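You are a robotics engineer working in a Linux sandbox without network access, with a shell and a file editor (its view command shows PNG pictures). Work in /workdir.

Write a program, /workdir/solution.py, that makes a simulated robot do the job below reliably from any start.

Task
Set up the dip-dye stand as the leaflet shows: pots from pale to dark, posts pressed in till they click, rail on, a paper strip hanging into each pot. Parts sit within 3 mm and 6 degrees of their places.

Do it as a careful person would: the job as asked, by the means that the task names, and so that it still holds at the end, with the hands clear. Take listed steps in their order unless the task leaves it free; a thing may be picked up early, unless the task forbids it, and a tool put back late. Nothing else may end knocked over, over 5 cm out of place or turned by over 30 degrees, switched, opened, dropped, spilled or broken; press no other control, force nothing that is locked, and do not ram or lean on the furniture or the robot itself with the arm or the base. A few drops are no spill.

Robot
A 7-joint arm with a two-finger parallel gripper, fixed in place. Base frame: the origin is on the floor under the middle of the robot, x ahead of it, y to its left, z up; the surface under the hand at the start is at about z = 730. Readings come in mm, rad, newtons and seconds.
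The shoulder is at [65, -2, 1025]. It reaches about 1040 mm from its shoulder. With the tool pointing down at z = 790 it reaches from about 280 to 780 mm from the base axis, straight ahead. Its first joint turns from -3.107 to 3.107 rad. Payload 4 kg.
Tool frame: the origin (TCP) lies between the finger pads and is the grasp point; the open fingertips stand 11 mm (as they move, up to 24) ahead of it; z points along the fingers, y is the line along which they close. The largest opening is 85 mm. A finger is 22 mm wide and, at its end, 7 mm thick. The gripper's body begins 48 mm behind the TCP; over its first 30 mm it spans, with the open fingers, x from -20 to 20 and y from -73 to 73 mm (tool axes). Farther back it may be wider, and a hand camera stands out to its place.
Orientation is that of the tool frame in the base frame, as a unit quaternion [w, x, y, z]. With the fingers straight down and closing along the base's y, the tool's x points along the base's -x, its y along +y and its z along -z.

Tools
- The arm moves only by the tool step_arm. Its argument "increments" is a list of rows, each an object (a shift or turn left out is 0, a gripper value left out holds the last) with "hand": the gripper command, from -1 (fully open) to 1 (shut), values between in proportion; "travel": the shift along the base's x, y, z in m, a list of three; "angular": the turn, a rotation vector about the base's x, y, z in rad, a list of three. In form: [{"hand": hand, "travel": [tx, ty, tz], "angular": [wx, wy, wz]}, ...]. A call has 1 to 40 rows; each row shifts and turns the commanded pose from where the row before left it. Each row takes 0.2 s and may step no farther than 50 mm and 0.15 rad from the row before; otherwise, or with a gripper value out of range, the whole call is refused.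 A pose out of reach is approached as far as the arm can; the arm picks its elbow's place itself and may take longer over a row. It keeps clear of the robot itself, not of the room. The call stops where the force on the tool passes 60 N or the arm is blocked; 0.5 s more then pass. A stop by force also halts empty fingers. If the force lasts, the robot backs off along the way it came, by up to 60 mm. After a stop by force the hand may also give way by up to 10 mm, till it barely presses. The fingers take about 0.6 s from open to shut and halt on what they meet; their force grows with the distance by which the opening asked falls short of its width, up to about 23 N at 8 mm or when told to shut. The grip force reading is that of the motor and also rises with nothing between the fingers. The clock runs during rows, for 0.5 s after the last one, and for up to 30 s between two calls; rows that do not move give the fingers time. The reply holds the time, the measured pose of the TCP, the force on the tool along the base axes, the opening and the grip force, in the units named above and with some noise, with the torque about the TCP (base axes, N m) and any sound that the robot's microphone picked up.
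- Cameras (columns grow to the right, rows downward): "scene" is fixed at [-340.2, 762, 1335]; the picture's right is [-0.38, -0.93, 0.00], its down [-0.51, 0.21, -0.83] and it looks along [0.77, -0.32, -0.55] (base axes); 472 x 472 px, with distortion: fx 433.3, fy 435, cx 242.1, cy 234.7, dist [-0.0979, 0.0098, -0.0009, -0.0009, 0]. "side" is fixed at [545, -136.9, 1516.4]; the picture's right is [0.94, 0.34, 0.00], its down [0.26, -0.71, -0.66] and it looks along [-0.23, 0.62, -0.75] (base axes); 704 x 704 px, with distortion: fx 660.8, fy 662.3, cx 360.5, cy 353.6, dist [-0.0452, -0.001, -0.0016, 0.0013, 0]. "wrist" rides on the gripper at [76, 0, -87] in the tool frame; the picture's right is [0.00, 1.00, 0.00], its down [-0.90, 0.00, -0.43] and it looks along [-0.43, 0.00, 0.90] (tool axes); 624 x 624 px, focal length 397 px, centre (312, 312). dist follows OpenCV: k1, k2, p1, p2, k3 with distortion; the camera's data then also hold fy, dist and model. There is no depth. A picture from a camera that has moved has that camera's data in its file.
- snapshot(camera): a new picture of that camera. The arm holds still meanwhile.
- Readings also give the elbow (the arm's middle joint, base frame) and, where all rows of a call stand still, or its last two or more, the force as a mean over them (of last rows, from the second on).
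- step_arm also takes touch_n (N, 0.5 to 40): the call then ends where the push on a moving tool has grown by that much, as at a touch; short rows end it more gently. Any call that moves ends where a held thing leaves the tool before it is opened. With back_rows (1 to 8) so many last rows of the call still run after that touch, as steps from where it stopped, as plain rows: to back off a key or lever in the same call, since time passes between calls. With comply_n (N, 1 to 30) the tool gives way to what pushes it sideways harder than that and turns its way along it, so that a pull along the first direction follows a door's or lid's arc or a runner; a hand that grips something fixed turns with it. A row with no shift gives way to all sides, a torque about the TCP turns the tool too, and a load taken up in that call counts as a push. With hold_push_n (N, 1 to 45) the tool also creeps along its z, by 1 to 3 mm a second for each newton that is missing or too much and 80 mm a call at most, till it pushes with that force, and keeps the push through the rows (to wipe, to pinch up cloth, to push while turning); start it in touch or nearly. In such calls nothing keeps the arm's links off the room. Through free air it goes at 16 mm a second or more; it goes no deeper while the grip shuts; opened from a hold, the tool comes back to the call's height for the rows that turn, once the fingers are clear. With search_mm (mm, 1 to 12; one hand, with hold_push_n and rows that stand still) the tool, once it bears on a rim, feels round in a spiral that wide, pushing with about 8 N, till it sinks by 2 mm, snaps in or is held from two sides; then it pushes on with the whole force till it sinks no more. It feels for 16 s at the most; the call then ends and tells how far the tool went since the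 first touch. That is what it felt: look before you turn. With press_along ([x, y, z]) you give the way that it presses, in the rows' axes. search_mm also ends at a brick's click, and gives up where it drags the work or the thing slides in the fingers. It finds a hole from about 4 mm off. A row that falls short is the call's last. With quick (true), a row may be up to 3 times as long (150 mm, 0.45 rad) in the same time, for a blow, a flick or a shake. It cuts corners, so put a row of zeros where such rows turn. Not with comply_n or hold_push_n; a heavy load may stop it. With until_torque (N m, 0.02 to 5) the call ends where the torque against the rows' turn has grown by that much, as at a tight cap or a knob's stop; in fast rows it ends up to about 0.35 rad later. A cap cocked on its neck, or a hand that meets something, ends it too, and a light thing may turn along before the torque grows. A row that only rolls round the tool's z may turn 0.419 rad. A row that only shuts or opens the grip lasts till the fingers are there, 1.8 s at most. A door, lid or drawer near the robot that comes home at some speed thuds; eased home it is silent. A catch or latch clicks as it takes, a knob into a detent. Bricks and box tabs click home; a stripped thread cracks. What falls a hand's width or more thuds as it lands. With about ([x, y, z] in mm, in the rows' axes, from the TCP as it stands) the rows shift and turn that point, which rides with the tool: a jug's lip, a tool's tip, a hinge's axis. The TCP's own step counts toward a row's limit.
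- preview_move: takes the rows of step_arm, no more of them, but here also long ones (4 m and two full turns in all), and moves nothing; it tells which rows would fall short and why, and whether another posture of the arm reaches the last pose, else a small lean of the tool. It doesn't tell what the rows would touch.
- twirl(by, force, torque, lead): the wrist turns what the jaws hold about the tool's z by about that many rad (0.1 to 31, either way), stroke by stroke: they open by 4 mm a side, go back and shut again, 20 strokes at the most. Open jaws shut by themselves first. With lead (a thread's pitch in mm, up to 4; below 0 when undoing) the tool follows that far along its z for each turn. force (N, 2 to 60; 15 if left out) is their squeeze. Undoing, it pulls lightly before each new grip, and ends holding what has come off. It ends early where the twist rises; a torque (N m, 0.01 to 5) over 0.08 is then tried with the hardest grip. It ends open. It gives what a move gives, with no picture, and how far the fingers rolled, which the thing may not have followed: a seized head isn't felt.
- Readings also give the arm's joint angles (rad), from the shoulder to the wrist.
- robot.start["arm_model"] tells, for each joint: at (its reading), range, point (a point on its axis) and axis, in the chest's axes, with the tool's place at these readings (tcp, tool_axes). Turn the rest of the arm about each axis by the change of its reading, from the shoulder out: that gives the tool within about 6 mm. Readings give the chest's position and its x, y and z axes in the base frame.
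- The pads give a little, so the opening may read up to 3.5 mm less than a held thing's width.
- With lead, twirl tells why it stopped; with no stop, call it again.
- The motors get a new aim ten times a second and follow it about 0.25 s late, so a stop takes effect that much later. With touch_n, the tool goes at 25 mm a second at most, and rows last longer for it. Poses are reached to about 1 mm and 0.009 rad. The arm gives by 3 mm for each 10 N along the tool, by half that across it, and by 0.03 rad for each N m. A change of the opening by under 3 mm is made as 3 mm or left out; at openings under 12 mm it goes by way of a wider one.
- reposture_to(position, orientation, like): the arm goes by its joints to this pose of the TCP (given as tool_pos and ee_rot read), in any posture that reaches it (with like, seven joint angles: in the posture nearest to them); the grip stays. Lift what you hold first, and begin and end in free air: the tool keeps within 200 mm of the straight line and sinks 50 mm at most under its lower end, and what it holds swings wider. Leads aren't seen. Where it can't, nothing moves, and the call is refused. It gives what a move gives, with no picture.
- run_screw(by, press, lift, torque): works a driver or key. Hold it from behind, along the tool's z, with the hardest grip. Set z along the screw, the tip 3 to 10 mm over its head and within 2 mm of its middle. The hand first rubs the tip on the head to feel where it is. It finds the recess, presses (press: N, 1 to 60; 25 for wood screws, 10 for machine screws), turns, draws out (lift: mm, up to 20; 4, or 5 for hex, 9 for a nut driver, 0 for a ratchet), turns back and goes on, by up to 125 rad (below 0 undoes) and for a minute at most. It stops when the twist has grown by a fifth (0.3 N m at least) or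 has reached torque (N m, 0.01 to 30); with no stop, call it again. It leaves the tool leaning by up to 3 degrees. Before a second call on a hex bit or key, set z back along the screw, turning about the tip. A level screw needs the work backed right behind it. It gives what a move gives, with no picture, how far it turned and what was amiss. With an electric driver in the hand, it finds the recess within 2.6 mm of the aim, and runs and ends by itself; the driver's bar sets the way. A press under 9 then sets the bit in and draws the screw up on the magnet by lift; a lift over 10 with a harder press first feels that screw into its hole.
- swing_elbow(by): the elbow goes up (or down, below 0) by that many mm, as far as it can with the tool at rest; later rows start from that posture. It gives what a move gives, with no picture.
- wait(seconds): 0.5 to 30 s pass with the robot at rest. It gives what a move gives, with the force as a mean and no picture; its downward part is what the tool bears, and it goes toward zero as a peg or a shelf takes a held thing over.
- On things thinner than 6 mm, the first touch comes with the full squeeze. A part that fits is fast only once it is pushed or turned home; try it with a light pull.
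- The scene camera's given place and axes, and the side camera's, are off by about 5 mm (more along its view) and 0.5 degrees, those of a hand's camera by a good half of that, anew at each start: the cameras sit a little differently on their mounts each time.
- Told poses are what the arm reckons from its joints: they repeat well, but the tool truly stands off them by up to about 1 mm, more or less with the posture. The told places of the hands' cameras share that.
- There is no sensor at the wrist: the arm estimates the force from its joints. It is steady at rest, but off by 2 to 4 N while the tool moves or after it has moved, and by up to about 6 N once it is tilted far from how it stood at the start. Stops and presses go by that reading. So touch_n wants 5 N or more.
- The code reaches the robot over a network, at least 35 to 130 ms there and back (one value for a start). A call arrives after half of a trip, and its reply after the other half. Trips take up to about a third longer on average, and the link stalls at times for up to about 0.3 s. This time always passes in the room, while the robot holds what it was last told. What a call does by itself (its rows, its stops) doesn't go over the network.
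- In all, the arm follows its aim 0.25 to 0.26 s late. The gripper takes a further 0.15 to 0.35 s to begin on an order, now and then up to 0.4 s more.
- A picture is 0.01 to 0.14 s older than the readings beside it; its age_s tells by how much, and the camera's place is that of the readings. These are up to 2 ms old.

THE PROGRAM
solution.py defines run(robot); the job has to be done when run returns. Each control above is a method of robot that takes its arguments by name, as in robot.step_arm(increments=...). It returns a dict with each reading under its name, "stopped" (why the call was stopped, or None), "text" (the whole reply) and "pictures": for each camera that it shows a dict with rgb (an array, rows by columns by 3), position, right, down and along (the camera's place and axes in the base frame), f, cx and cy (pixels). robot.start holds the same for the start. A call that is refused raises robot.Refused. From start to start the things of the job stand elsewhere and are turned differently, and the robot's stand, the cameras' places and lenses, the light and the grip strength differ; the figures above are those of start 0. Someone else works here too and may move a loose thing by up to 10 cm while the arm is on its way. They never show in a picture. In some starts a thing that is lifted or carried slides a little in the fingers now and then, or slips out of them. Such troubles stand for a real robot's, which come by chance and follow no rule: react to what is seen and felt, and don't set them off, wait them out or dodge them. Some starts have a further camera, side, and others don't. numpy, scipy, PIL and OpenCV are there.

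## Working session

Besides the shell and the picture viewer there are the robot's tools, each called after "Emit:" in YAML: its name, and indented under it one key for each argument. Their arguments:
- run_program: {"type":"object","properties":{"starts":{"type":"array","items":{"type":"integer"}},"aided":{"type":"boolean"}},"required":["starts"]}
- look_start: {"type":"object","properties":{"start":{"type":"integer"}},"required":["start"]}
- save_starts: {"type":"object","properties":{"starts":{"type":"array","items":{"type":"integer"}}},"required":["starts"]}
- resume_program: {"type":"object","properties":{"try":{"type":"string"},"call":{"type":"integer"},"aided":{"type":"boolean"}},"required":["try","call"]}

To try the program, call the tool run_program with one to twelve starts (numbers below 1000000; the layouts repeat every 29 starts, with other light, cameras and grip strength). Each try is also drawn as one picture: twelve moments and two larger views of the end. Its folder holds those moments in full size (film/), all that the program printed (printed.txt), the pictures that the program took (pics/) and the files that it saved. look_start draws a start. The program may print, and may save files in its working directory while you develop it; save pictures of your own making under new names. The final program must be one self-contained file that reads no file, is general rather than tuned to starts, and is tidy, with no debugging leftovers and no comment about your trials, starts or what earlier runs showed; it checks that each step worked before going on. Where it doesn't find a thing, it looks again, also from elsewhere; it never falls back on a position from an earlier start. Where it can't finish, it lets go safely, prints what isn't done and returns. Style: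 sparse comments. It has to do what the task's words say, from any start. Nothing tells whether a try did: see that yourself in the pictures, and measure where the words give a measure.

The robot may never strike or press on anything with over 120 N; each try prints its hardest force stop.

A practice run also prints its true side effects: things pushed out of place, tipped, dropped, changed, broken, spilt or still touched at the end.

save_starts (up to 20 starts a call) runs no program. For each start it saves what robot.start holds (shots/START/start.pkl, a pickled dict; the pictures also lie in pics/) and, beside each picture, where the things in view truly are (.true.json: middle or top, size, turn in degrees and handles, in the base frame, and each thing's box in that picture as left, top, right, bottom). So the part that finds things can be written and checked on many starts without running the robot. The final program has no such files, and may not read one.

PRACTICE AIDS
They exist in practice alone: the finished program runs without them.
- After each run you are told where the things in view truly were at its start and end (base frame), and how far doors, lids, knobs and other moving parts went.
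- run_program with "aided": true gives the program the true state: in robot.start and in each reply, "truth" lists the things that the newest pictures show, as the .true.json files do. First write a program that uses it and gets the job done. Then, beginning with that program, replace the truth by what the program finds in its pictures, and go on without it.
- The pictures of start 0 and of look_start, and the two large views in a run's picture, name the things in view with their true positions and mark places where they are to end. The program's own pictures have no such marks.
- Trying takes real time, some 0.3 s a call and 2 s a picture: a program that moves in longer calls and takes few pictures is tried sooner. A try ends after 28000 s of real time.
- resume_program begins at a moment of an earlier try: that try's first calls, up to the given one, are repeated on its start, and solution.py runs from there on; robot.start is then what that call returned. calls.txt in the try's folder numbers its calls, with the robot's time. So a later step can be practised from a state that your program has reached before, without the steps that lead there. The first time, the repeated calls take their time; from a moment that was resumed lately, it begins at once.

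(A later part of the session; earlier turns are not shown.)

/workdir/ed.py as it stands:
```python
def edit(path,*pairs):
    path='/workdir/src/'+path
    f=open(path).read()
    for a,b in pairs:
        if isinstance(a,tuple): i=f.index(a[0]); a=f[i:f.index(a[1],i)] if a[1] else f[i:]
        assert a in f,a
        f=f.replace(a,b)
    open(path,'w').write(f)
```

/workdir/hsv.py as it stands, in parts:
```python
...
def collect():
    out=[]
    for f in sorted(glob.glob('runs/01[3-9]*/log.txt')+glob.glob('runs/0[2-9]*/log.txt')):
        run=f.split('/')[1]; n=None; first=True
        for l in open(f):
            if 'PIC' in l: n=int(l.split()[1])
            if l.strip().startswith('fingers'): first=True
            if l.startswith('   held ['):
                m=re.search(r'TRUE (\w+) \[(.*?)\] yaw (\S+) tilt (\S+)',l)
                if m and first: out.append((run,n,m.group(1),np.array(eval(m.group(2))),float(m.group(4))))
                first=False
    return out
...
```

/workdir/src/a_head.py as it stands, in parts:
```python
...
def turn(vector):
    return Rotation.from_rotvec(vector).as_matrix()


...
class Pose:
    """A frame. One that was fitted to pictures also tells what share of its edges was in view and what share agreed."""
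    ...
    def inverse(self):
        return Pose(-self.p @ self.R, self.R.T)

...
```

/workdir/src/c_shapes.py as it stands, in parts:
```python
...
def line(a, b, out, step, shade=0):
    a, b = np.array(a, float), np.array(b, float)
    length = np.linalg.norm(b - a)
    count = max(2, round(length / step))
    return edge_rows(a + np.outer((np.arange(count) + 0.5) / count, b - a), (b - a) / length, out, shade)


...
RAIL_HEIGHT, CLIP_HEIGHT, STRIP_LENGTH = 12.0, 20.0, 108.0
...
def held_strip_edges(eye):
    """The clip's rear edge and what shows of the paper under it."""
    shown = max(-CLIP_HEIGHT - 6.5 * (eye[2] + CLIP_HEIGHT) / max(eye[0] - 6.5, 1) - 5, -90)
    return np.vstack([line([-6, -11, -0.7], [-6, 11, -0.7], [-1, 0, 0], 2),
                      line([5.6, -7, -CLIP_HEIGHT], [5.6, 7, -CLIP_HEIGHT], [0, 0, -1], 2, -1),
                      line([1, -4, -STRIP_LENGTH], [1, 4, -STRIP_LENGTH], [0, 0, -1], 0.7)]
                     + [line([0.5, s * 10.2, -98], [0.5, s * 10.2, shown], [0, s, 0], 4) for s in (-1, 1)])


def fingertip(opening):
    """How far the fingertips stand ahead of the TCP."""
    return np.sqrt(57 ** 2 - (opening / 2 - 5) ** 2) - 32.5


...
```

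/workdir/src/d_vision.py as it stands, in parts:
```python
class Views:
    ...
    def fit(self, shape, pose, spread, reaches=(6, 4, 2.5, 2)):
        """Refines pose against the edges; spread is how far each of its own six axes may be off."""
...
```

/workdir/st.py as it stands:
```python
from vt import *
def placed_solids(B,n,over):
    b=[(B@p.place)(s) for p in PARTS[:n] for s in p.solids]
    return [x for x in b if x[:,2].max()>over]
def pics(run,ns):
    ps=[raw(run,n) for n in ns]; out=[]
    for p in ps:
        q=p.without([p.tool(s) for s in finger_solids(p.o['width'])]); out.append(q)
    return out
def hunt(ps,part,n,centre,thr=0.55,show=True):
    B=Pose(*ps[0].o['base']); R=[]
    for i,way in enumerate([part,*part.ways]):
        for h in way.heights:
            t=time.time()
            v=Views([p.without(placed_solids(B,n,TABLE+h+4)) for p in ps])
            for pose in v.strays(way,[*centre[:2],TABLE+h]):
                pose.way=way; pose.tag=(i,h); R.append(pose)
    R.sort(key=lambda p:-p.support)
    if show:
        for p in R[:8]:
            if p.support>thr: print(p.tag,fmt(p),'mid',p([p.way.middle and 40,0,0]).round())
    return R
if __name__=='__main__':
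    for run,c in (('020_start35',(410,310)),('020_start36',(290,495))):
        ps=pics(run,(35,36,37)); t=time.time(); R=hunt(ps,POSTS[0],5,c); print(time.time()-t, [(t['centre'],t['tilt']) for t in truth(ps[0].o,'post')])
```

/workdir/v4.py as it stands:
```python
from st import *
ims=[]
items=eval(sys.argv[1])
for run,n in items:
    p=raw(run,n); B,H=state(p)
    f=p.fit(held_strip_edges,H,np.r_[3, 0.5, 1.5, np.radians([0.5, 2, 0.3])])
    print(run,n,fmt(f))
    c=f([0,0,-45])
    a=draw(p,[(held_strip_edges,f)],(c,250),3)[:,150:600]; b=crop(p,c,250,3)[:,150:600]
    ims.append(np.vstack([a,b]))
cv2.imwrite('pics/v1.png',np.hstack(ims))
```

View /workdir/pics/v1.png

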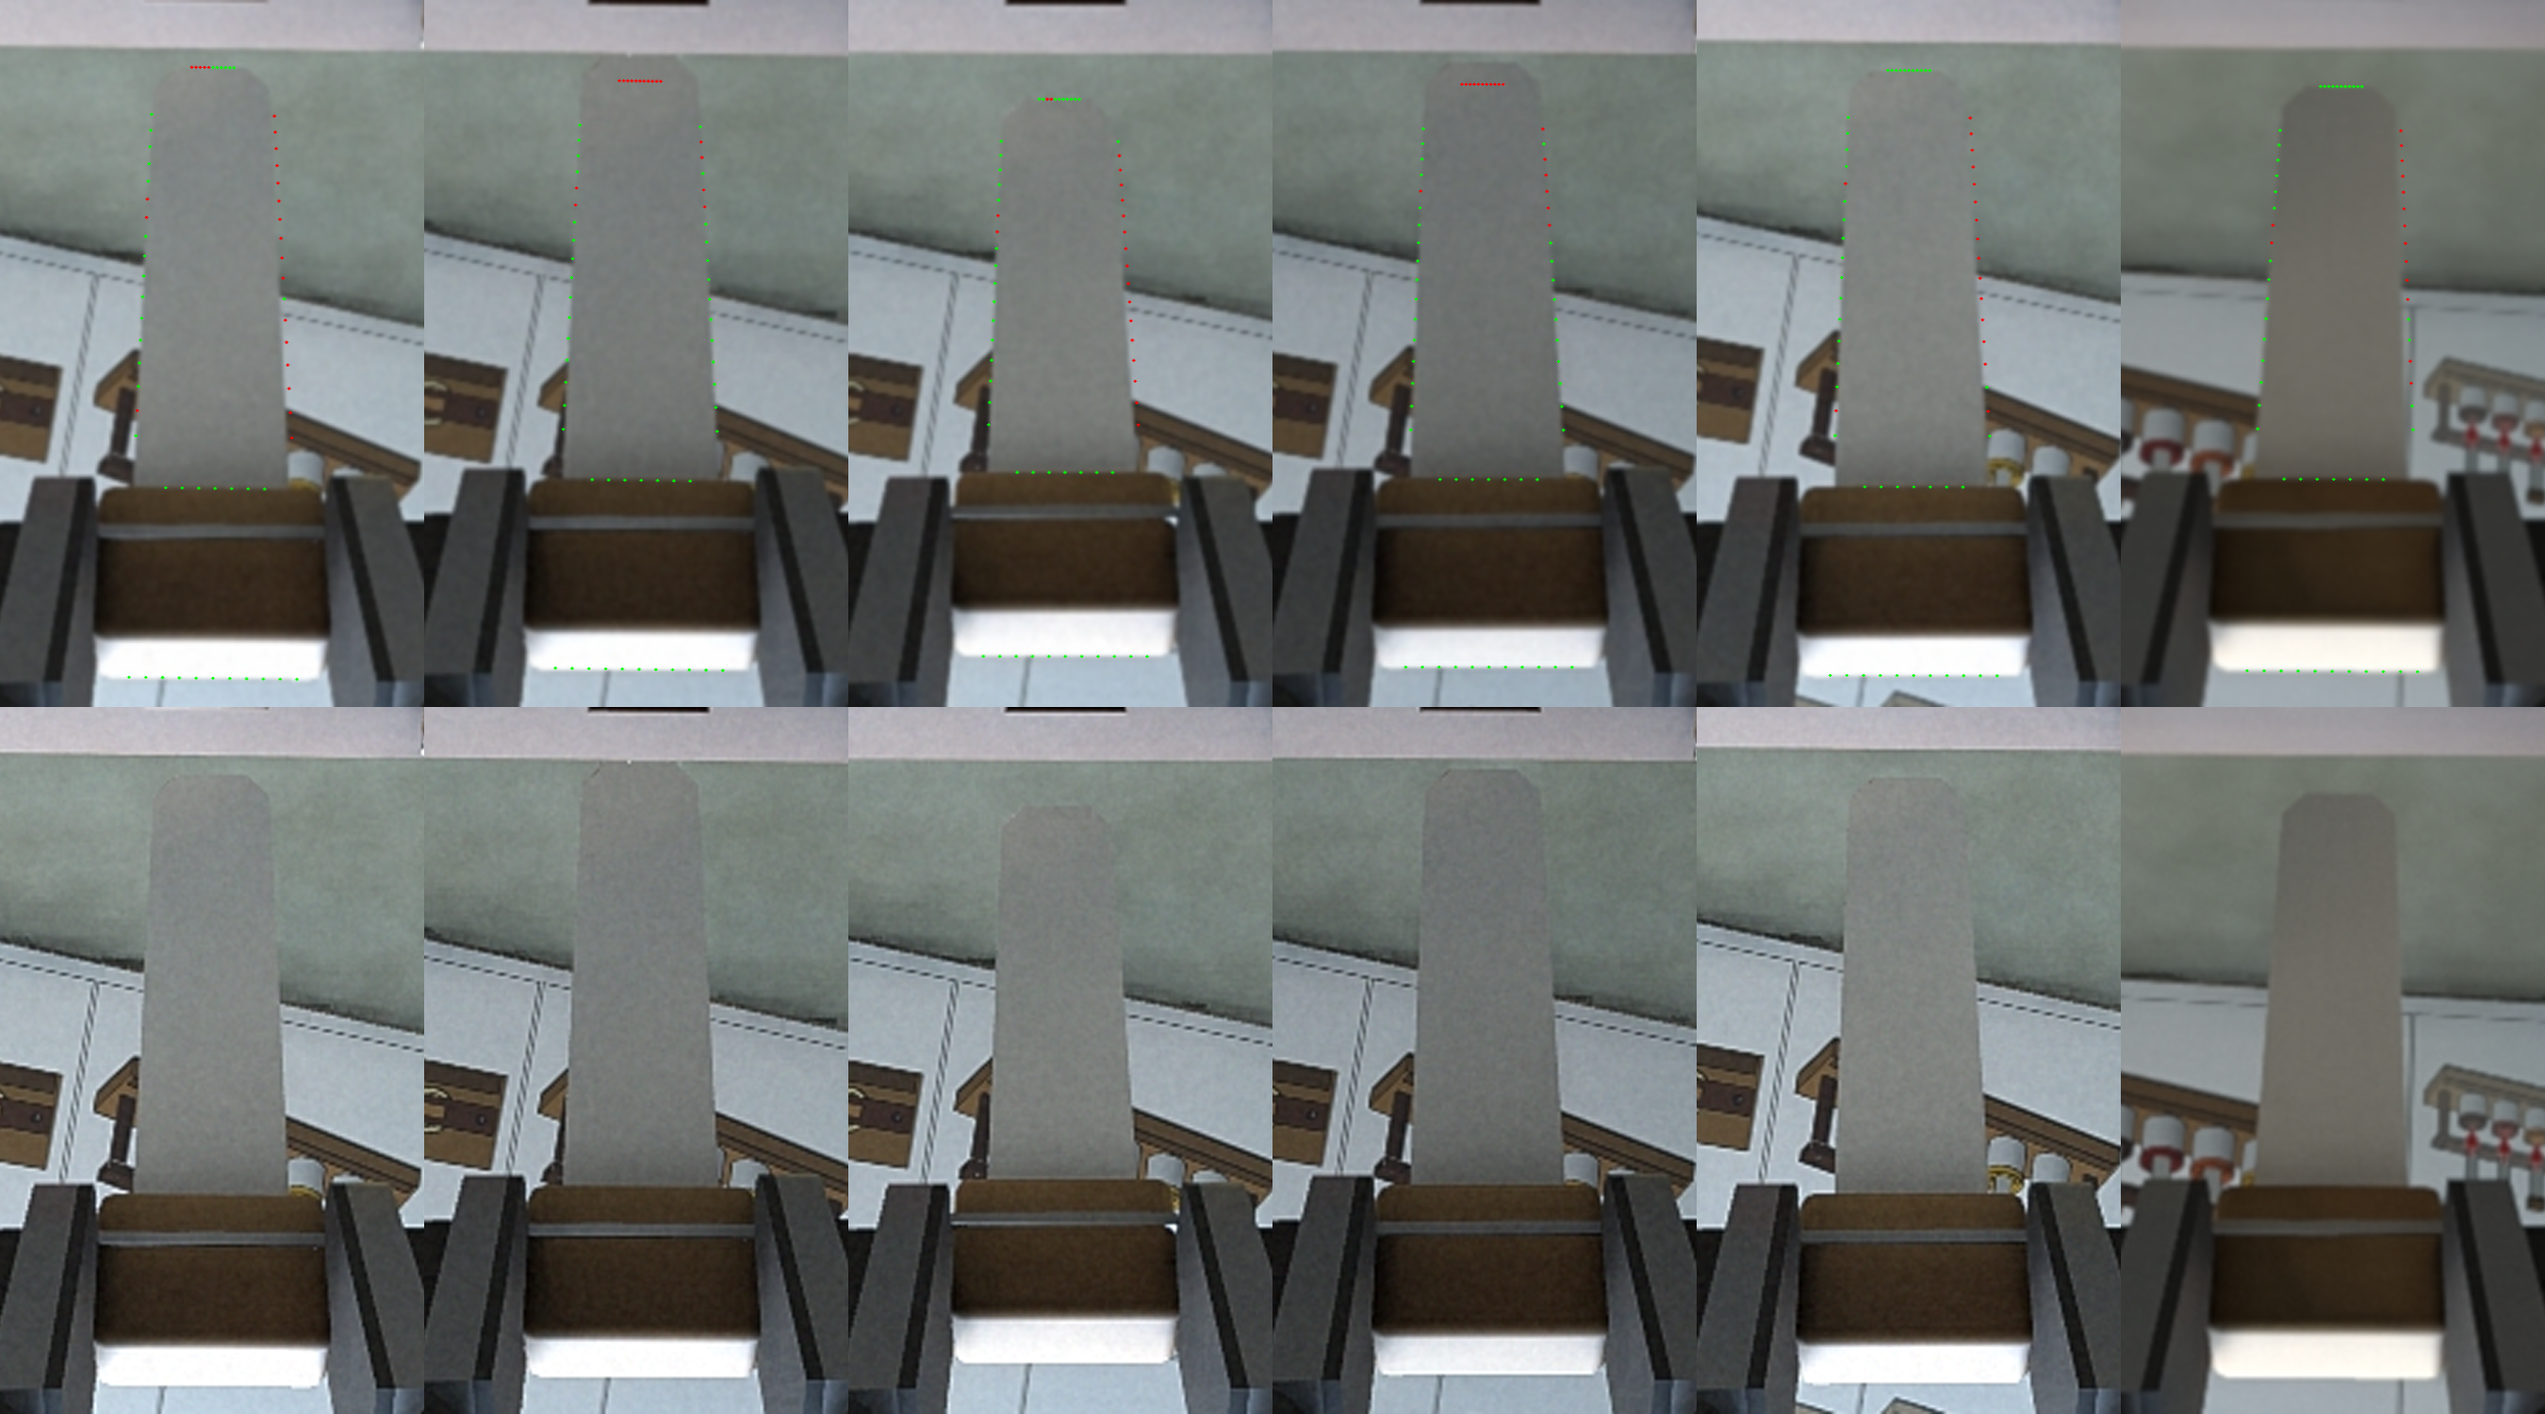

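```bash
cd /workdir && python - <<'E'
from ed import edit
edit('c_shapes.py',(("                     + [line([0.5, s * 10.2","\n\ndef fingertip"),
'''                     + [line([0.5, s * 10.05, -98], [0.5, s * 10.05, shown], [0, s, 0], 4) for s in (-1, 1)]
                     + [line([0.7, s * 5.8, 0.8 - STRIP_LENGTH], [0.7, s * 9.2, 4.2 - STRIP_LENGTH], [0, s, -1], 0.8) for s in (-1, 1)])
'''))
E
cat > seeh.py <<'E'
def see(picture,part,expected):
    freedom = np.r_[2, 0.5, 2, np.radians([0.5, 2, 0.3])]
    seen = first = picture.fit(part.held_edges, expected, freedom)
    def worth(fit):
        off = expected.inverse() @ fit
        across, _, down = off(part.grip) - part.grip
        return (fit.support * min(fit.seen / max(first.seen, 0.01), 1)
                - 0.065 * min(np.hypot(down / 2, off.tilt / 0.035), 3) - 0.01 * across ** 2)
    if seen.support < float(os.environ.get('TRIG',part.unmoved)):
        slides = [expected @ Pose(part.grip + [0, 0, z], turn([0, pitch, 0])) @ Pose(-part.grip)
                  for z in range(-30, 13, 3) for pitch in np.radians(range(-12, 13, 2))]
        seen = max([first] + [picture.fit(part.held_edges, slide, freedom, (5, 3, 2)) for slide in slides], key=worth)
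    return first,seen
E
sed -i 's/if m and first: out/if m and (first or "ALL" in os.environ): out/' hsv.py
python v4.py "[('024_start67',79),('024_start67',111),('022_start60',108),('024_start72',[int(l.split()[1]) for l in open('runs/024_start72/log.txt') if 'PIC' in l and 'deliver' in l][-1]),('013_start3',58)]"; ALL=1 python hsv.py Strip | cut -c1-130
```

```text
024_start67 79 [364.8 419.8 991.2] yaw -129.97 tilt 1.65 seen 1.00 sup 0.73
024_start67 111 [364.1 418.7 989.4] yaw -129.66 tilt 0.48 seen 1.00 sup 0.77
022_start60 108 [172.  592.6 989.3] yaw -139.29 tilt 1.55 seen 1.00 sup 0.80
024_start72 80 [439.6 350.2 991.2] yaw 52.67 tilt 0.19 seen 1.00 sup 1.00
013_start3 58 [256.5 476.8 989.7] yaw 38.25 tilt 0.19 seen 1.00 sup 1.00
Strip 360 sup [0.35 0.51 0.78 0.99] err med [ 0.37 -0.07  0.92] sd [1.17 0.55 2.73]
   013_start5 59 sup 1.00 1.00 true [ 0.2 -0.5  1.2] 1.0 est [0.4 0.5 0.1] 0.4
   013_start5 64 sup 0.99 0.99 true [ 2.4 -1.   5.4] 1.0 est [ 0.2 -0.4 -1.3] 0.6
   014_start11 58 sup 1.00 1.00 true [-0.5  1.4 -3.5] 0.0 est [ 1.   1.  -0.2] 0.5
   014_start15 67 sup 0.90 0.90 true [ 3.5 -0.8  6.8] 1.0 est [-0.3 -0.6  0.1] 0.1
   014_start15 68 sup 0.90 0.90 true [ 2.2 -0.1  5. ] 2.0 est [-0.6  0.1 -0.4] 0.7
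   014_start15 69 sup 0.90 0.90 true [2.1 0.4 4.8] 1.0 est [-0.5  0.1 -0.3] 0.0
   014_start16 57 sup 0.84 0.84 true [1.  0.6 0.8] 0.0 est [-0.4 -0.1 -0.8] 0.2
   014_start16 61 sup 0.99 0.99 true [0.2 0.1 0. ] 0.0 est [-0.3  0.  -1.1] 0.2
   014_start16 70 sup 0.96 0.96 true [ 0.5 -0.5  2.1] 1.0 est [-0.5 -0.1 -0.3] 0.5
   014_start8 58 sup 1.00 1.00 true [ 0.2 -0.2  0.2] 0.0 est [-0.5 -0.3 -1.1] 0.3
   014_start9 55 sup 0.81 0.81 true [-0.1  0.4  1.4] 1.0 est [-0.6  0.4 -0.3] 0.2
   016_start23 54 sup 1.00 1.00 true [-1.   0.4 -3.2] 0.0 est [0.1 0.2 0.2] 0.4
   016_start24 62 sup 0.81 0.81 true [0.2 1.1 1. ] 0.0 est [ 0.2  0.2 -0.4] 0.5
   016_start27 61 sup 0.88 0.88 true [-3.3  0.2  9.8] 3.0 est [-0.6 -0.4  0.4] 1.3
   016_start27 69 sup 0.79 0.79 true [ 1.  -0.   1.2] 0.0 est [ 0.4 -0.  -0.3] 0.7
   016_start27 74 sup 0.80 0.80 true [0.8 0.2 1.7] 0.0 est [ 0.6 -0.1 -0.1] 0.7
   016_start31 58 sup 0.81 0.81 true [ 0.2 -0.7  1.3] 0.0 est [-0.2 -0.3  0. ] 0.3
   016_start31 63 sup 0.81 0.81 true [ 0.7 -0.1  2.2] 0.0 est [-0.3  0.  -0.2] 0.4
   017_start20 70 sup 0.88 0.88 true [ 1.3  0.3 -5. ] 1.0 est [ 2.2  0.3 -0.5] 0.5
   019_start35 72 sup 1.00 1.00 true [-1.1  0.3 -3.2] 1.0 est [-0.1 -0.1  0. ] 0.6
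   019_start35 73 sup 1.00 1.00 true [-0.7 -0.1 -3.6] 0.0 est [-0.2  0.   0.1] 0.1
   019_start35 74 sup 1.00 1.00 true [-0.6  0.8 -3.4] 0.0 est [0.1 0.1 0. ] 0.4
   019_start35 75 sup 1.00 1.00 true [-0.7 -0.4 -3.3] 0.0 est [-0.1 -0.3  0.2] 0.3
   019_start35 76 sup 1.00 1.00 true [-0.8 -0.  -3.6] 0.0 est [ 0.3  0.  -0.1] 0.4
   019_start35 77 sup 1.00 1.00 true [-1.2  0.4 -3.1] 0.0 est [0.2 0.3 0.2] 0.4
   019_start35 78 sup 1.00 1.00 true [-1.1  0.6 -3.3] 0.0 est [-0.1 -0.   0.1] 0.4
   019_start35 79 sup 1.00 1.00 true [-0.7  0.5 -3.1] 0.0 est [0.  0.3 0.1] 0.2
   019_start35 91 sup 1.00 1.00 true [ 0.3 -0.   1.4] 0.0 est [0.2 0.1 0.2] 0.1
   019_start35 134 sup 1.00 1.00 true [-0.8  0.  -3.1] 0.0 est [-0.3  0.1  0.1] 0.2
   019_start35 135 sup 1.00 1.00 true [-1.2 -0.2 -4.1] 0.0 est [ 0.2 -0.4  0. ] 0.4
   019_start35 136 sup 1.00 1.00 true [-0.7  0.7 -3.4] 0.0 est [-0.2  0.3 -0.2] 0.2
   019_start35 137 sup 1.00 1.00 true [-1.2 -0.5 -3.2] 0.0 est [-0.1 -0.2 -0.1] 0.2
   019_start35 138 sup 1.00 1.00 true [-1.5  0.3 -4. ] 0.0 est [-0.2  0.2 -0.2] 0.3
   019_start35 139 sup 1.00 1.00 true [-1.2  0.4 -4. ] 0.0 est [-0.1  0.  -0.1] 0.3
   019_start35 140 sup 1.00 1.00 true [-0.9  0.  -3.2] 0.0 est [ 0.2 -0.2 -0.1] 0.3
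   022_start52 79 sup 0.90 0.90 true [-1.4 -1.  -2.7] 1.0 est [ 0.5 -0.4  0.5] 0.4
   022_start52 86 sup 0.69 0.78 true [-0.9 -0.2  4.5] 5.0 est [-2.9 -0.3 -0.5] 4.2
   022_start52 87 sup 0.87 0.87 true [-3.9 -0.8  9.9] 4.0 est [ 0.  -0.1  0.2] 0.4
   022_start52 88 sup 0.83 0.83 true [-4.2 -1.5  9.4] 4.0 est [-0.6 -0.4  0.1] 1.0
   022_start52 89 sup 0.88 0.88 true [-4.  -0.1  9.3] 4.0 est [-0.5 -0.   0.2] 0.7
   022_start52 90 sup 0.88 0.88 true [-3.9 -0.3  9.5] 4.0 est [ 0.1 -0.5  0.2] 0.9
   022_start52 91 sup 0.88 0.88 true [-3.6 -1.   9.5] 5.0 est [0.1 0.1 0.3] 0.3
   022_start52 92 sup 0.88 0.88 true [-3.4 -0.7  9.3] 5.0 est [0.5 0.4 0.5] 0.4
   022_start52 93 sup 0.89 0.89 true [-3.3 -1.3  8.7] 5.0 est [ 0.3 -0.1  0.1] 0.4
   022_start52 100 sup 0.93 0.93 true [-0.2 -0.2  2.3] 1.0 est [-0.2  0.2 -0. ] 0.3
   022_start52 101 sup 0.80 0.80 true [ 1.1 -0.9  2.3] 0.0 est [ 0.2  0.1 -0.3] 0.4
   022_start52 102 sup 0.80 0.80 true [ 0.1 -0.7  2.3] 1.0 est [ 0.  -0.3 -0.3] 0.3
   022_start52 103 sup 0.80 0.80 true [ 0.8 -0.1  4.1] 2.0 est [-0.1  0.   0.9] 0.9
   022_start52 104 sup 0.80 0.80 true [ 1.1 -0.3  3.2] 1.0 est [0.2 0.1 0.8] 0.4
   022_start52 105 sup 0.78 0.78 true [ 1.3 -0.3  2.6] 1.0 est [ 0.3  0.  -0. ] 0.1
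   022_start52 106 sup 0.80 0.80 true [ 0.7 -0.3  3.2] 1.0 est [-0.  -0.   0.1] 0.4
   022_start52 107 sup 0.72 0.72 true [ 1.2 -0.1  3.2] 1.0 est [ 0.  -0.2  0.4] 0.2
   022_start52 128 sup 0.66 0.80 true [-1.6 -0.4  4.8] 5.0 est [-3.5 -0.4 -1.3] 3.9
   022_start52 129 sup 0.71 0.71 true [-3.5 -0.6  5.5] 9.0 est [-2.1 -0.1 -0.2] 3.2
   022_start52 130 sup 0.81 0.81 true [ 1.2 -0.7  5.7] 1.0 est [-0.4  0.1  0.8] 0.2
   022_start52 135 sup 0.39 0.87 true [-5.4 -0.7 -0.6] 0.0 est [-2.  -0.   8.7] 1.5
   022_start52 136 sup 0.64 0.91 true [-2.3 -1.  -0.9] 2.0 est [ 0.8 -0.   7.8] 0.9
   022_start52 137 sup 0.89 0.89 true [-4.3 -0.4  4.9] 5.0 est [0.  0.4 0.1] 0.3
   022_start52 138 sup 0.89 0.89 true [-4.4 -0.4  4.8] 5.0 est [0.8 0.1 0.1] 0.7
   022_start52 139 sup 0.89 0.89 true [-4.5 -0.4  4.8] 5.0 est [0.1 0.1 0.1] 0.3
   022_start52 140 sup 0.89 0.89 true [-3.4 -0.8  4. ] 5.0 est [ 1.1  0.2 -0. ] 0.6
   022_start52 141 sup 0.88 0.88 true [-4.9  0.2  5.2] 5.0 est [-0.2  0.6  0.2] 0.4
   022_start52 142 sup 0.88 0.88 true [-4.  -1.   5.1] 5.0 est [-0.  -0.2  0.3] 0.2
   022_start52 143 sup 0.88 0.88 true [-4.2 -1.   4.3] 5.0 est [ 0.5 -0.   0.3] 0.5
   022_start52 151 sup 0.91 0.91 true [-1.7 -0.1 -2.2] 0.0 est [0.1 0.7 1.1] 0.4
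   022_start52 152 sup 0.75 0.75 true [-1.  -1.2  7.9] 6.0 est [-1.3  0.2  0.5] 3.0
   022_start52 153 sup 0.51 0.90 true [-1.3 -1.   7.9] 7.0 est [-2.1 -0.2  1.4] 3.6
   022_start52 154 sup 0.73 0.73 true [ 1.2 -0.7  9. ] 3.0 est [-0.9  0.3  0.5] 1.3
   022_start52 155 sup 0.66 0.83 true [ 1.6 -2.   8.9] 3.0 est [ 2.6 -0.9 -0.7] 2.8
   022_start52 156 sup 0.69 0.82 true [ 1.4 -1.3  9.2] 3.0 est [-0.2 -0.   3.1] 1.7
   022_start52 157 sup 0.69 0.83 true [ 0.3 -1.4  9.3] 4.0 est [-1.2  0.   2.8] 3.3
   022_start52 174 sup 0.36 0.90 true [-6.1 -0.5 -0.5] 0.0 est [-2.5  0.3  6.4] 1.1
   022_start52 175 sup 0.89 0.89 true [-4.4  0.2  3.7] 5.0 est [ 0.3  0.4 -0.1] 0.2
   022_start56 75 sup 0.95 0.95 true [ 3.5  0.9 -1. ] 2.0 est [ 4.3  0.  -0.3] 2.5
   022_start58 78 sup 0.88 0.88 true [-3.8  0.   8.6] 4.0 est [-0.3 -0.2  0.2] 0.3
   022_start58 79 sup 0.88 0.88 true [-3.2  0.7  8.5] 5.0 est [-0.3  0.1  0.3] 0.3
   022_start60 115 sup 0.35 0.79 true [-1.7  0.5 11.1] 1.0 est [-3.   0.1  7.9] 2.0
   022_start61 80 sup 0.46 0.91 true [-2.5 -0.7 -0.2] 3.0 est [-1.1  0.2  1.4] 2.9
   022_start62 75 sup 1.00 1.00 true [-0.2 -0.   1. ] 0.0 est [-0.4  0.6 -0.7] 0.6
   022_start62 102 sup 0.99 0.99 true [ 4.5  0.7 -1.2] 1.0 est [ 4.3  0.4 -0. ] 2.4
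   024_start64 76 sup 0.99 0.99 true [ 3.  -0.3  1.9] 3.0 est [ 2.7 -0.3  0.8] 3.3
   024_start67 82 sup 0.55 0.81 true [ 2.5  0.5 -0.9] 3.0 est [ 2.8 -0.   0.2] 3.8
   024_start67 83 sup 0.56 0.79 true [ 3.3  0.1 -1.3] 4.0 est [3.6 0.2 0.4] 4.0
   024_start67 84 sup 0.55 0.83 true [ 3.2  0.7 -1. ] 4.0 est [ 3.5 -0.2  0.8] 4.5
   024_start67 85 sup 0.57 0.85 true [ 4.2  0.3 -1.4] 4.0 est [ 4.  -0.1  0.3] 4.6
   024_start67 86 sup 0.56 0.84 true [ 3.7  0.5 -0.9] 4.0 est [ 3.7 -0.1  0.5] 4.6
   024_start67 87 sup 0.53 0.84 true [ 3.4  0.7 -1.2] 5.0 est [ 3.8  0.2 -0. ] 4.9
   024_start67 93 sup 0.81 0.81 true [-3.8  0.8 -4.4] 3.0 est [-2.9  0.1 -2.8] 3.0
   024_start67 94 sup 0.37 0.77 true [-6.   0.7 -2.2] 6.0 est [-5.   0.5 -0.2] 5.3
   024_start67 95 sup 0.48 0.95 true [-8.   1.  -1.3] 9.0 est [-7.8  0.4 -0.2] 9.0
   024_start67 96 sup 0.63 0.63 true [0.4 0.2 3.8] 3.0 est [ 0.6  0.  -0.2] 0.8
   024_start67 97 sup 0.55 0.68 true [-0.4  0.8  3.8] 2.0 est [-0.8  0.3  0.3] 0.8
   024_start67 98 sup 0.63 0.63 true [0.4 0.3 3.2] 3.0 est [ 1.2  0.2 -0.2] 1.4
   024_start67 99 sup 0.64 0.64 true [0.7 0.3 3.9] 2.0 est [-0.3  0.3  0.1] 0.4
   024_start67 100 sup 0.64 0.65 true [1.4 0.3 4.1] 3.0 est [ 1.3 -0.1  0.3] 1.5
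   024_start67 101 sup 0.57 0.59 true [1.  0.4 3.6] 2.0 est [ 0.2  0.1 -0.3] 0.6
   024_start72 71 sup 0.46 1.00 true [4.4 0.9 1. ] 4.0 est [3.8 0.5 1.6] 4.0
   024_start72 72 sup 1.00 1.00 true [ 0.4 -0.4 -1.9] 0.0 est [ 0.8 -0.4  1.3] 0.3
```

View /workdir/pics/v1.png

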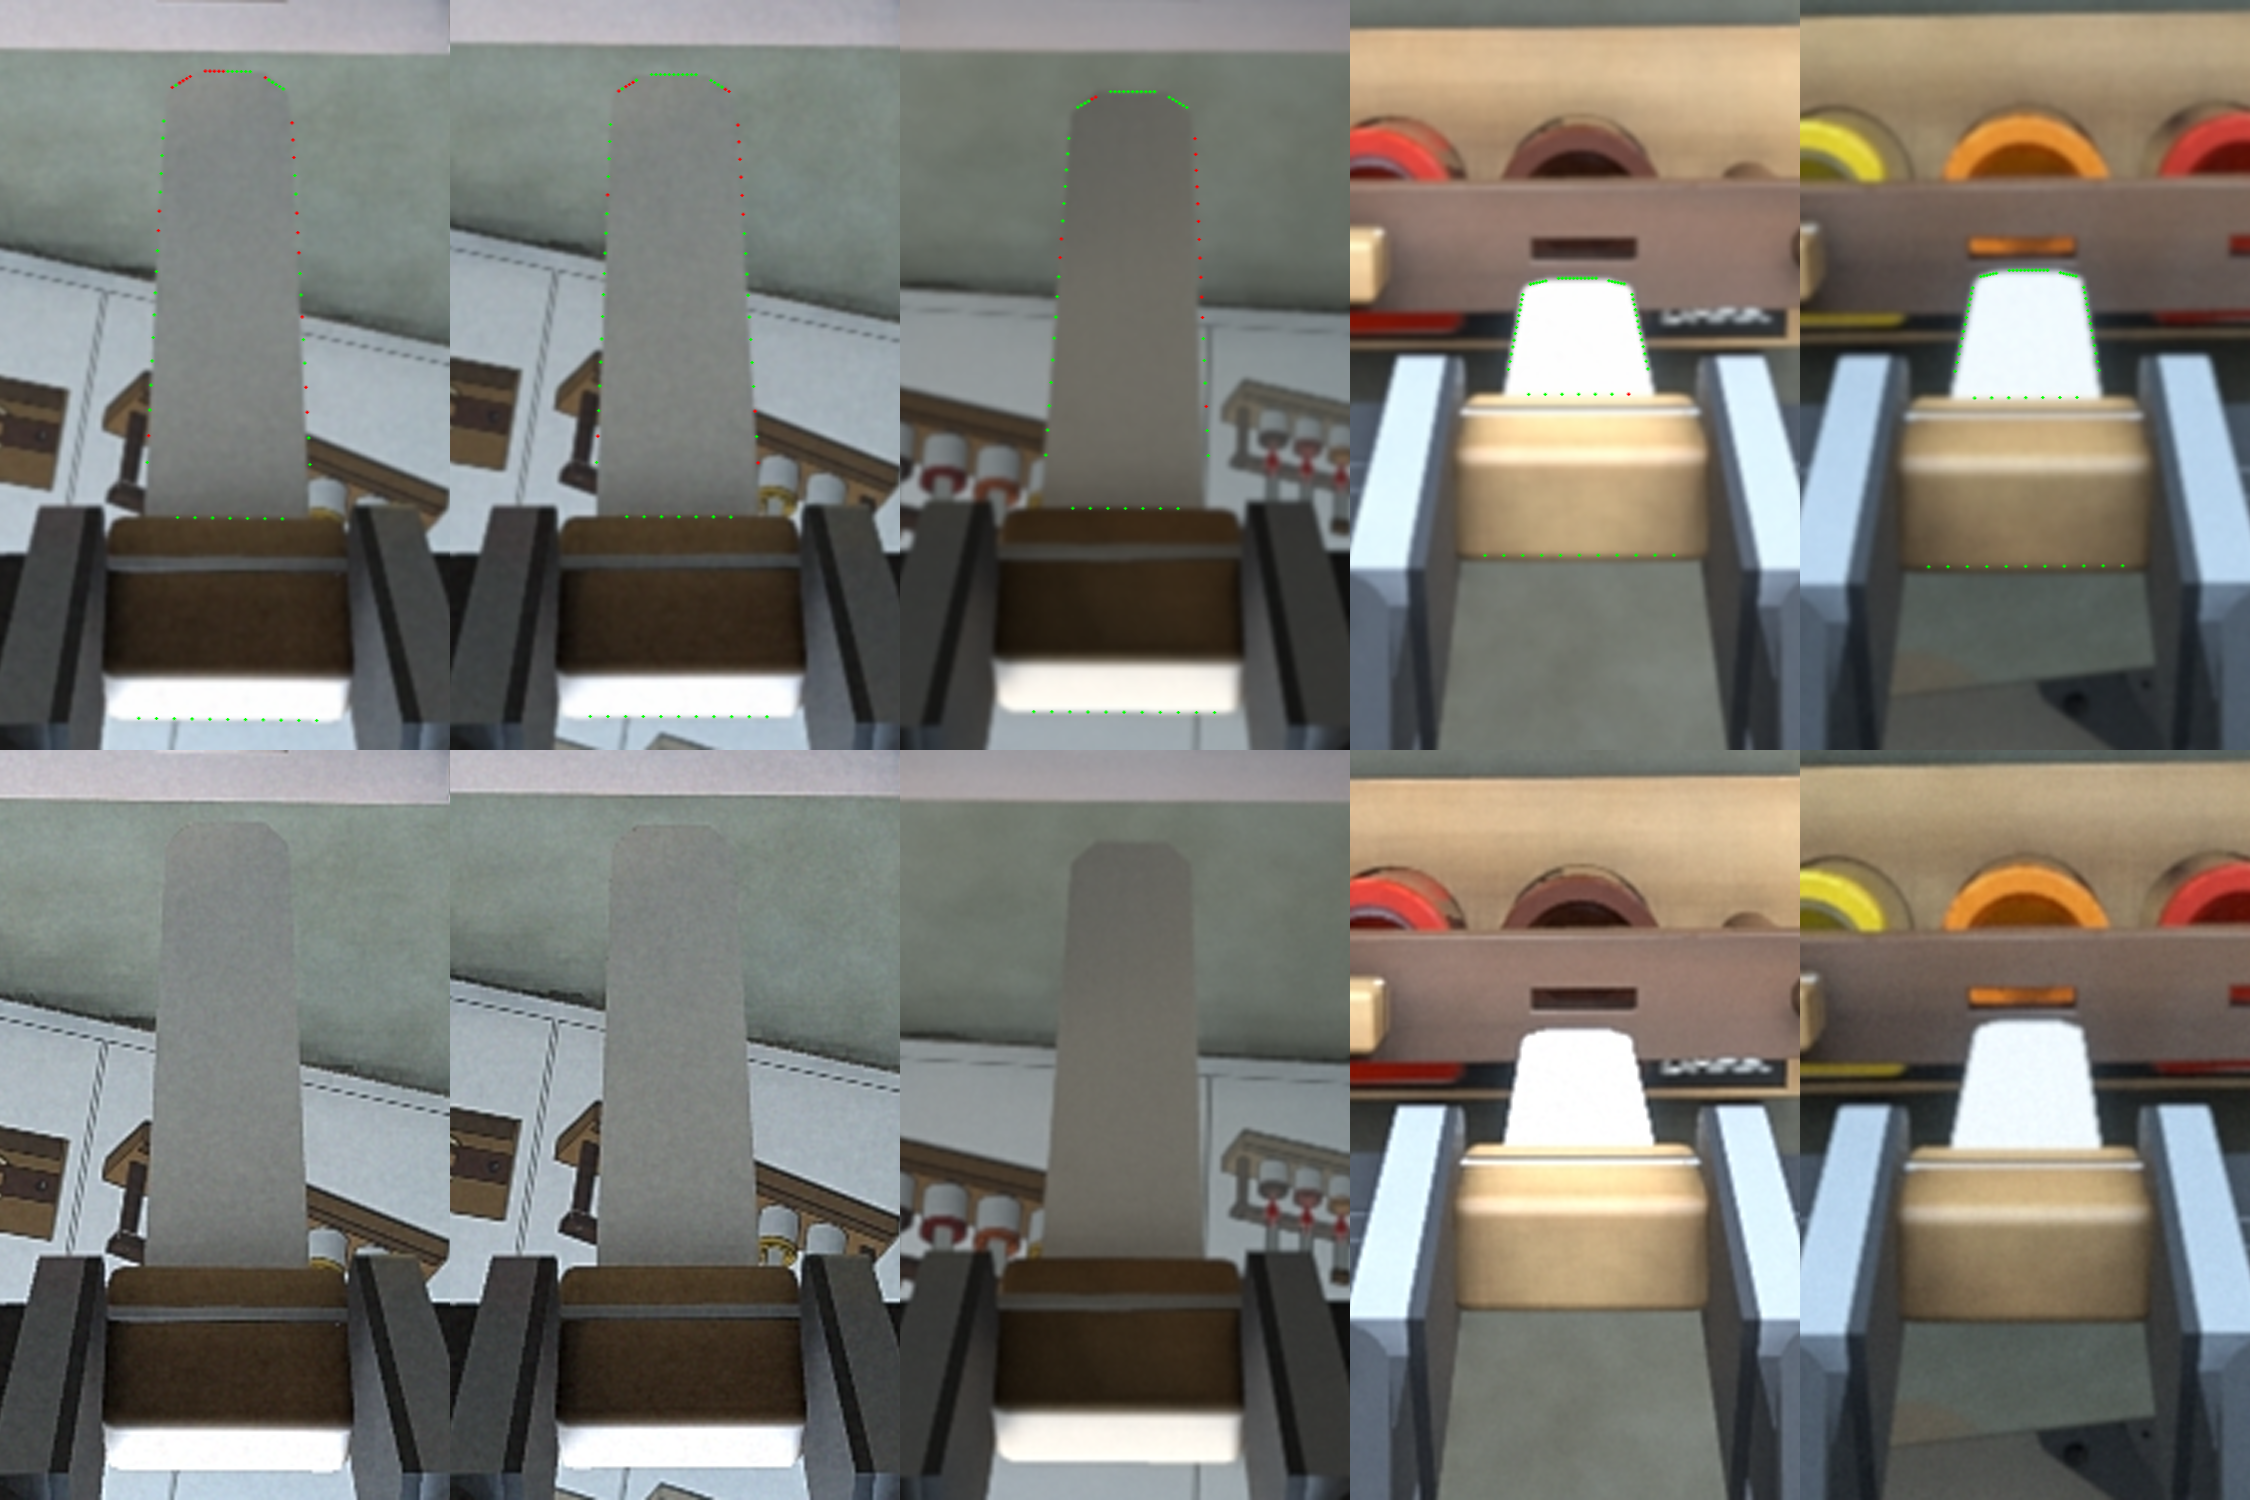

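```bash
cd /workdir && cat build.sh && wc -l src/* && cat src/a_head.py src/b_arm.py
```

```text
#!/bin/bash
cd /workdir/src
if [ "$1" = final ]; then cat [a-f]_*.py | grep -v '#DBG$' > ../solution.py
elif [ "$1" = drops ]; then cat a_head.py dbg.py [b-g]_*.py > ../solution.py
else cat a_head.py dbg.py [b-f]_*.py > ../solution.py; fi
cd /tmp && python -c "import ast;ast.parse(open('/workdir/solution.py').read())" && wc -l /workdir/solution.py
  105 src/a_head.py
  133 src/b_arm.py
  187 src/c_shapes.py
  231 src/d_vision.py
   33 src/dbg.py
  182 src/e_parts.py
  423 src/f_job.py
   22 src/g_dbg.py
   89 src/mech.py
 1405 total
"""Sets up the dip-dye stand: pots, posts, rail and strips, in the leaflet's order."""
import contextlib
import copy
import functools

import cv2
import numpy as np
from scipy import fft
from scipy.optimize import linear_sum_assignment
from scipy.spatial.transform import Rotation

UP = np.array([0.0, 0.0, 1.0])
TABLE = 730.0
BASE_TOP = TABLE + 26
PITCH = 56.0
POST_X = 162.0
CAMERA_AT = np.array([76.0, 0.0, -87.0])
CAMERA_AXIS = np.array([-0.43, 0.0, 0.903])
SHOULDER = np.array([60.0, 0.0, 1025.0])
HAND_LENGTH, ARM_LENGTH = 310.0, 712.0


class Trouble(Exception):
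    """A step did not work."""


class Missing(Trouble):
    """A thing is nowhere to be seen."""


def turn(vector):
    return Rotation.from_rotvec(vector).as_matrix()


def turn_of(matrix):
    return Rotation.from_matrix(matrix).as_rotvec()


def wrap(angle, period=2 * np.pi):
    return (angle + period / 2) % period - period / 2


def azimuth(point):
    return np.arctan2(point[1] - SHOULDER[1], point[0] - SHOULDER[0])


def attitude(heading, lean):
    """Tool axes with the camera towards heading and the fingers leaning that way."""
    c, s = np.cos(lean), np.sin(lean)
    return turn(heading * UP) @ np.array([[c, 0, s], [0, -1, 0], [s, 0, -c]])


class Pose:
    """A frame. One that was fitted to pictures also tells what share of its edges was in view and what share agreed."""
    seen = support = 0.0
    colour = way = None

    def __init__(self, p, R=None):
        self.p = np.array(p, float)
        self.R = np.eye(3) if R is None else R

    @staticmethod
    def level(x, y, z, yaw=0.0):
        return Pose([x, y, z], turn(yaw * UP))

    def __call__(self, points):
        return np.asarray(points, float) @ self.R.T + self.p

    def __matmul__(self, other):
        return Pose(self(other.p), self.R @ other.R)

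    def inverse(self):
        return Pose(-self.p @ self.R, self.R.T)

    def shifted(self, by):
        return Pose(self.p + by, self.R)

    def nudged(self, step):
        """Shifted by step[:3] and turned by step[3:], both in its own axes."""
        return Pose(self(step[:3]), self.R @ turn(step[3:6]))

    def lifted(self, by):
        return self.shifted(by * UP)

    def turned(self, by):
        return Pose(self.p, self.R @ turn(by * UP))

    def unrolled(self):
        return Pose(self.p, turn(self.yaw * UP) @ turn([0, -np.arcsin(self.R[2, 0]), 0]))

    def settled(self):
        """Without a tilt that is too small to be real."""
        return Pose.level(*self.p, self.yaw) if self.tilt < 0.04 else self

    def apart(self, other):
        return np.linalg.norm((self.p - other.p)[:2])

    @property
    def yaw(self):
        return np.arctan2(self.R[1, 0], self.R[0, 0])

    @property
    def tilt(self):
        return np.arccos(np.clip(self.R[2, 2], -1, 1))



def hand_for(opening):
    return float(np.clip(1 - opening / 42.5, -1, 1))


def strain(tool, margin=12):
    """How much nearer to the robot (below 0: farther from it) this pose of the tool would have to lie."""
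    wrist = tool.p - HAND_LENGTH * tool.R[:, 2] - SHOULDER
    out = np.hypot(wrist[0], wrist[1])
    nearest = np.interp(wrist[2], [-200, 100, 300, 420], [210, 260, 360, 380])
    return out - np.clip(out, nearest + margin, np.sqrt(ARM_LENGTH ** 2 - wrist[2] ** 2) - margin)


def effort(tool, lift=0.0):
    """0 if the arm reaches this pose in comfort and can lift from it, else more."""
    twist = abs(wrap(heading_of(tool) - azimuth(tool.p)))
    return max(abs(strain(tool)), abs(strain(tool.lifted(lift)))) + 10 * max(twist - 2.4, 0)


def within_reach(tool):
    way = turn(azimuth(tool.p - HAND_LENGTH * tool.R[:, 2]) * UP)[:, 0]
    return tool.shifted(-max(strain(tool, 0), 0) * way)


def heading_of(tool):
    return np.arctan2(tool.R[0, 1], -tool.R[1, 1])


def path(stops, step, wrist):
    """Eased poses through the stops, turning the way that keeps the wrist, now at this angle, off its end."""
    poses = []
    for start, goal in zip(stops, stops[1:]):
        wrist -= wrap(azimuth(goal.p) - azimuth(start.p))
        spins = wrap(heading_of(goal) - heading_of(start)) + 2 * np.pi * np.arange(-1, 2)
        spin = spins[np.argmin(np.abs(wrist + spins) + 0.05 * np.abs(spins))]
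        wrist += spin
        rest = turn_of(turn(-spin * UP) @ goal.R @ start.R.T)
        angle = abs(spin) + np.linalg.norm(rest)
        count = int(np.ceil(1.3 * max(np.linalg.norm(goal.p - start.p) / step, angle / (step * 0.003)))) or 1
        t = np.arange(1, count + 1) / count
        poses += [Pose(start.p + s * (goal.p - start.p), turn(s * spin * UP) @ turn(s * rest) @ start.R)
                  for s in t - 0.3 * np.sin(2 * np.pi * t) / (2 * np.pi)]
    return poses


class Arm:
    def __init__(self, robot):
        self.robot = robot
        self.heard, self.blocked = '', False
        self.read(robot.start)
        self.aim = self.tool

    def read(self, reply):
        w, x, y, z = reply['ee_rot']
        self.tool = Pose(reply['tool_pos'], Rotation.from_quat([x, y, z, w]).as_matrix())
        self.width, self.joints = reply['width'], reply['joint angles']
        self.heard += ' '.join(line for line in reply['text'].splitlines() if line.startswith('heard'))
        return reply

    def send(self, poses, opening=None, **options):
        """Runs one call and tells whether it ran to its end."""
        rows, last = [], self.aim
        for pose in poses:
            rows.append({'travel': ((pose.p - last.p) / 1000).tolist(), 'angular': turn_of(pose.R @ last.R.T).tolist()})
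            if opening is not None:
                rows[-1]['hand'] = hand_for(opening)
            last = pose
        reply = self.read(self.robot.step_arm(increments=rows, **options))
        self.blocked |= 'blocked' in str(reply['stopped'])
        astray = np.linalg.norm(self.tool.p - last.p) > 2.5 or np.linalg.norm(turn_of(self.tool.R @ last.R.T)) > 0.012
        self.aim = self.tool if reply['stopped'] or (astray and 'touch_n' not in options) else last
        log('  send', len(rows), options, opening, 'to', last.p.round(1), 'err', (self.tool.p - last.p).round(1), np.degrees(turn_of(self.tool.R @ last.R.T)).round(2), 'F', reply['ft_force'], 'w', self.width, 'q', np.round(reply['joint angles'], 1), 't', reply['clock'], extra(reply))  #DBG
        return not reply['stopped']

    def move(self, *goals, step=48.0, opening=None, **options):
        poses = path([self.aim, *goals], step, self.joints[6])
        return all(self.send(poses[i:i + 40], opening, **options) for i in range(0, len(poses), 40))

    def go(self, *goals, **options):
        for way in (goals, goals[-1:]):
            if not self.move(*way, **options):
                raise Trouble('the arm was stopped on its way')
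            if np.linalg.norm(self.tool.p - goals[-1].p) < 3:
                return
        if np.linalg.norm(self.tool.p - goals[-1].p) > 10:
            raise Trouble('the arm fell short')

    def travel(self, goal, level, **options):
        """Up to level, across, and down to goal."""
        ends = [end.lifted(level - end.p[2]) for end in (self.aim, goal) if end.p[2] < level - 2]
        self.go(*[within_reach(pose) for pose in ends + [goal]], **options)

    def approach(self, goal, step, spare=0.0):
        """Goes to goal by feel; a touch in the last spare millimetres is accepted."""
        if not self.move(goal, step=step, touch_n=8):
            if np.linalg.norm(self.tool.p - goal.p) > spare:
                raise Trouble('something is in the way')
            self.move(self.aim.lifted(2))

    def straighten(self):
        """Returns to an easy posture when the arm was blocked, is wound up or has its elbow to one side."""
        if self.blocked or self.joints[1] < 0 or abs(self.joints[2]) > 1.6 or abs(self.joints[4]) > 2.2:
            way = azimuth(self.aim.p)
            rest = Pose(SHOULDER + turn(way * UP) @ [430, 0, 50], attitude(way, 0))
            self.move(within_reach(self.aim.lifted(max(rest.p[2] - self.aim.p[2], 0))))
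            x, y, z, w = Rotation.from_matrix(rest.R).as_quat().tolist()
            with contextlib.suppress(self.robot.Refused):
                self.read(self.robot.reposture_to(position=rest.p.tolist(), orientation=[w, x, y, z], like=[float(way), 0.35, 0, 1.4, 0, 1.4, 0]))
                self.aim, self.blocked = self.tool, False
            log('  reposture', self.tool.p, np.round(self.joints, 1))  #DBG
        elif abs(self.joints[2]) > 0.7:
            self.read(self.robot.swing_elbow(by=200))
            log('  swing', (self.tool.p - self.aim.p).round(1), np.round(self.joints, 1))  #DBG

    def sink(self, depth, force, gently=10.0):
        """Lowers the tool, the first stretch in short rows, and tells whether it touched something."""
        depths = [*np.arange(1.6, min(gently, depth), 1.6), *np.arange(gently + 2, depth, 4.0), depth]
        return not self.send([self.aim.lifted(-d) for d in depths], touch_n=force)

    def grope(self):
        """Feels round for the hole on whose rim the held part bears."""
        self.send([self.aim] * 3, hold_push_n=10, search_mm=2.5, press_along=[0, 0, -1])

    def steer(self, goal, point):
        """One step that brings a point of the tool to its height at goal, and most of the way over to it."""
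        miss = (goal(point) - self.tool(point)) * [0.7, 0.7, 1]
        R = turn(0.6 * turn_of(goal.R @ self.tool.R.T)) @ self.aim.R
        self.send([Pose(self.aim(point) + miss - R @ point, R)])

    def fingers(self, opening):
        reply = self.read(self.robot.step_arm(increments=[{'hand': hand_for(opening)}]))
        log('  fingers', opening, 'w', self.width, reply['finger_force'], 'F', reply['ft_force'], self.tool.p, extra(reply))  #DBG
```

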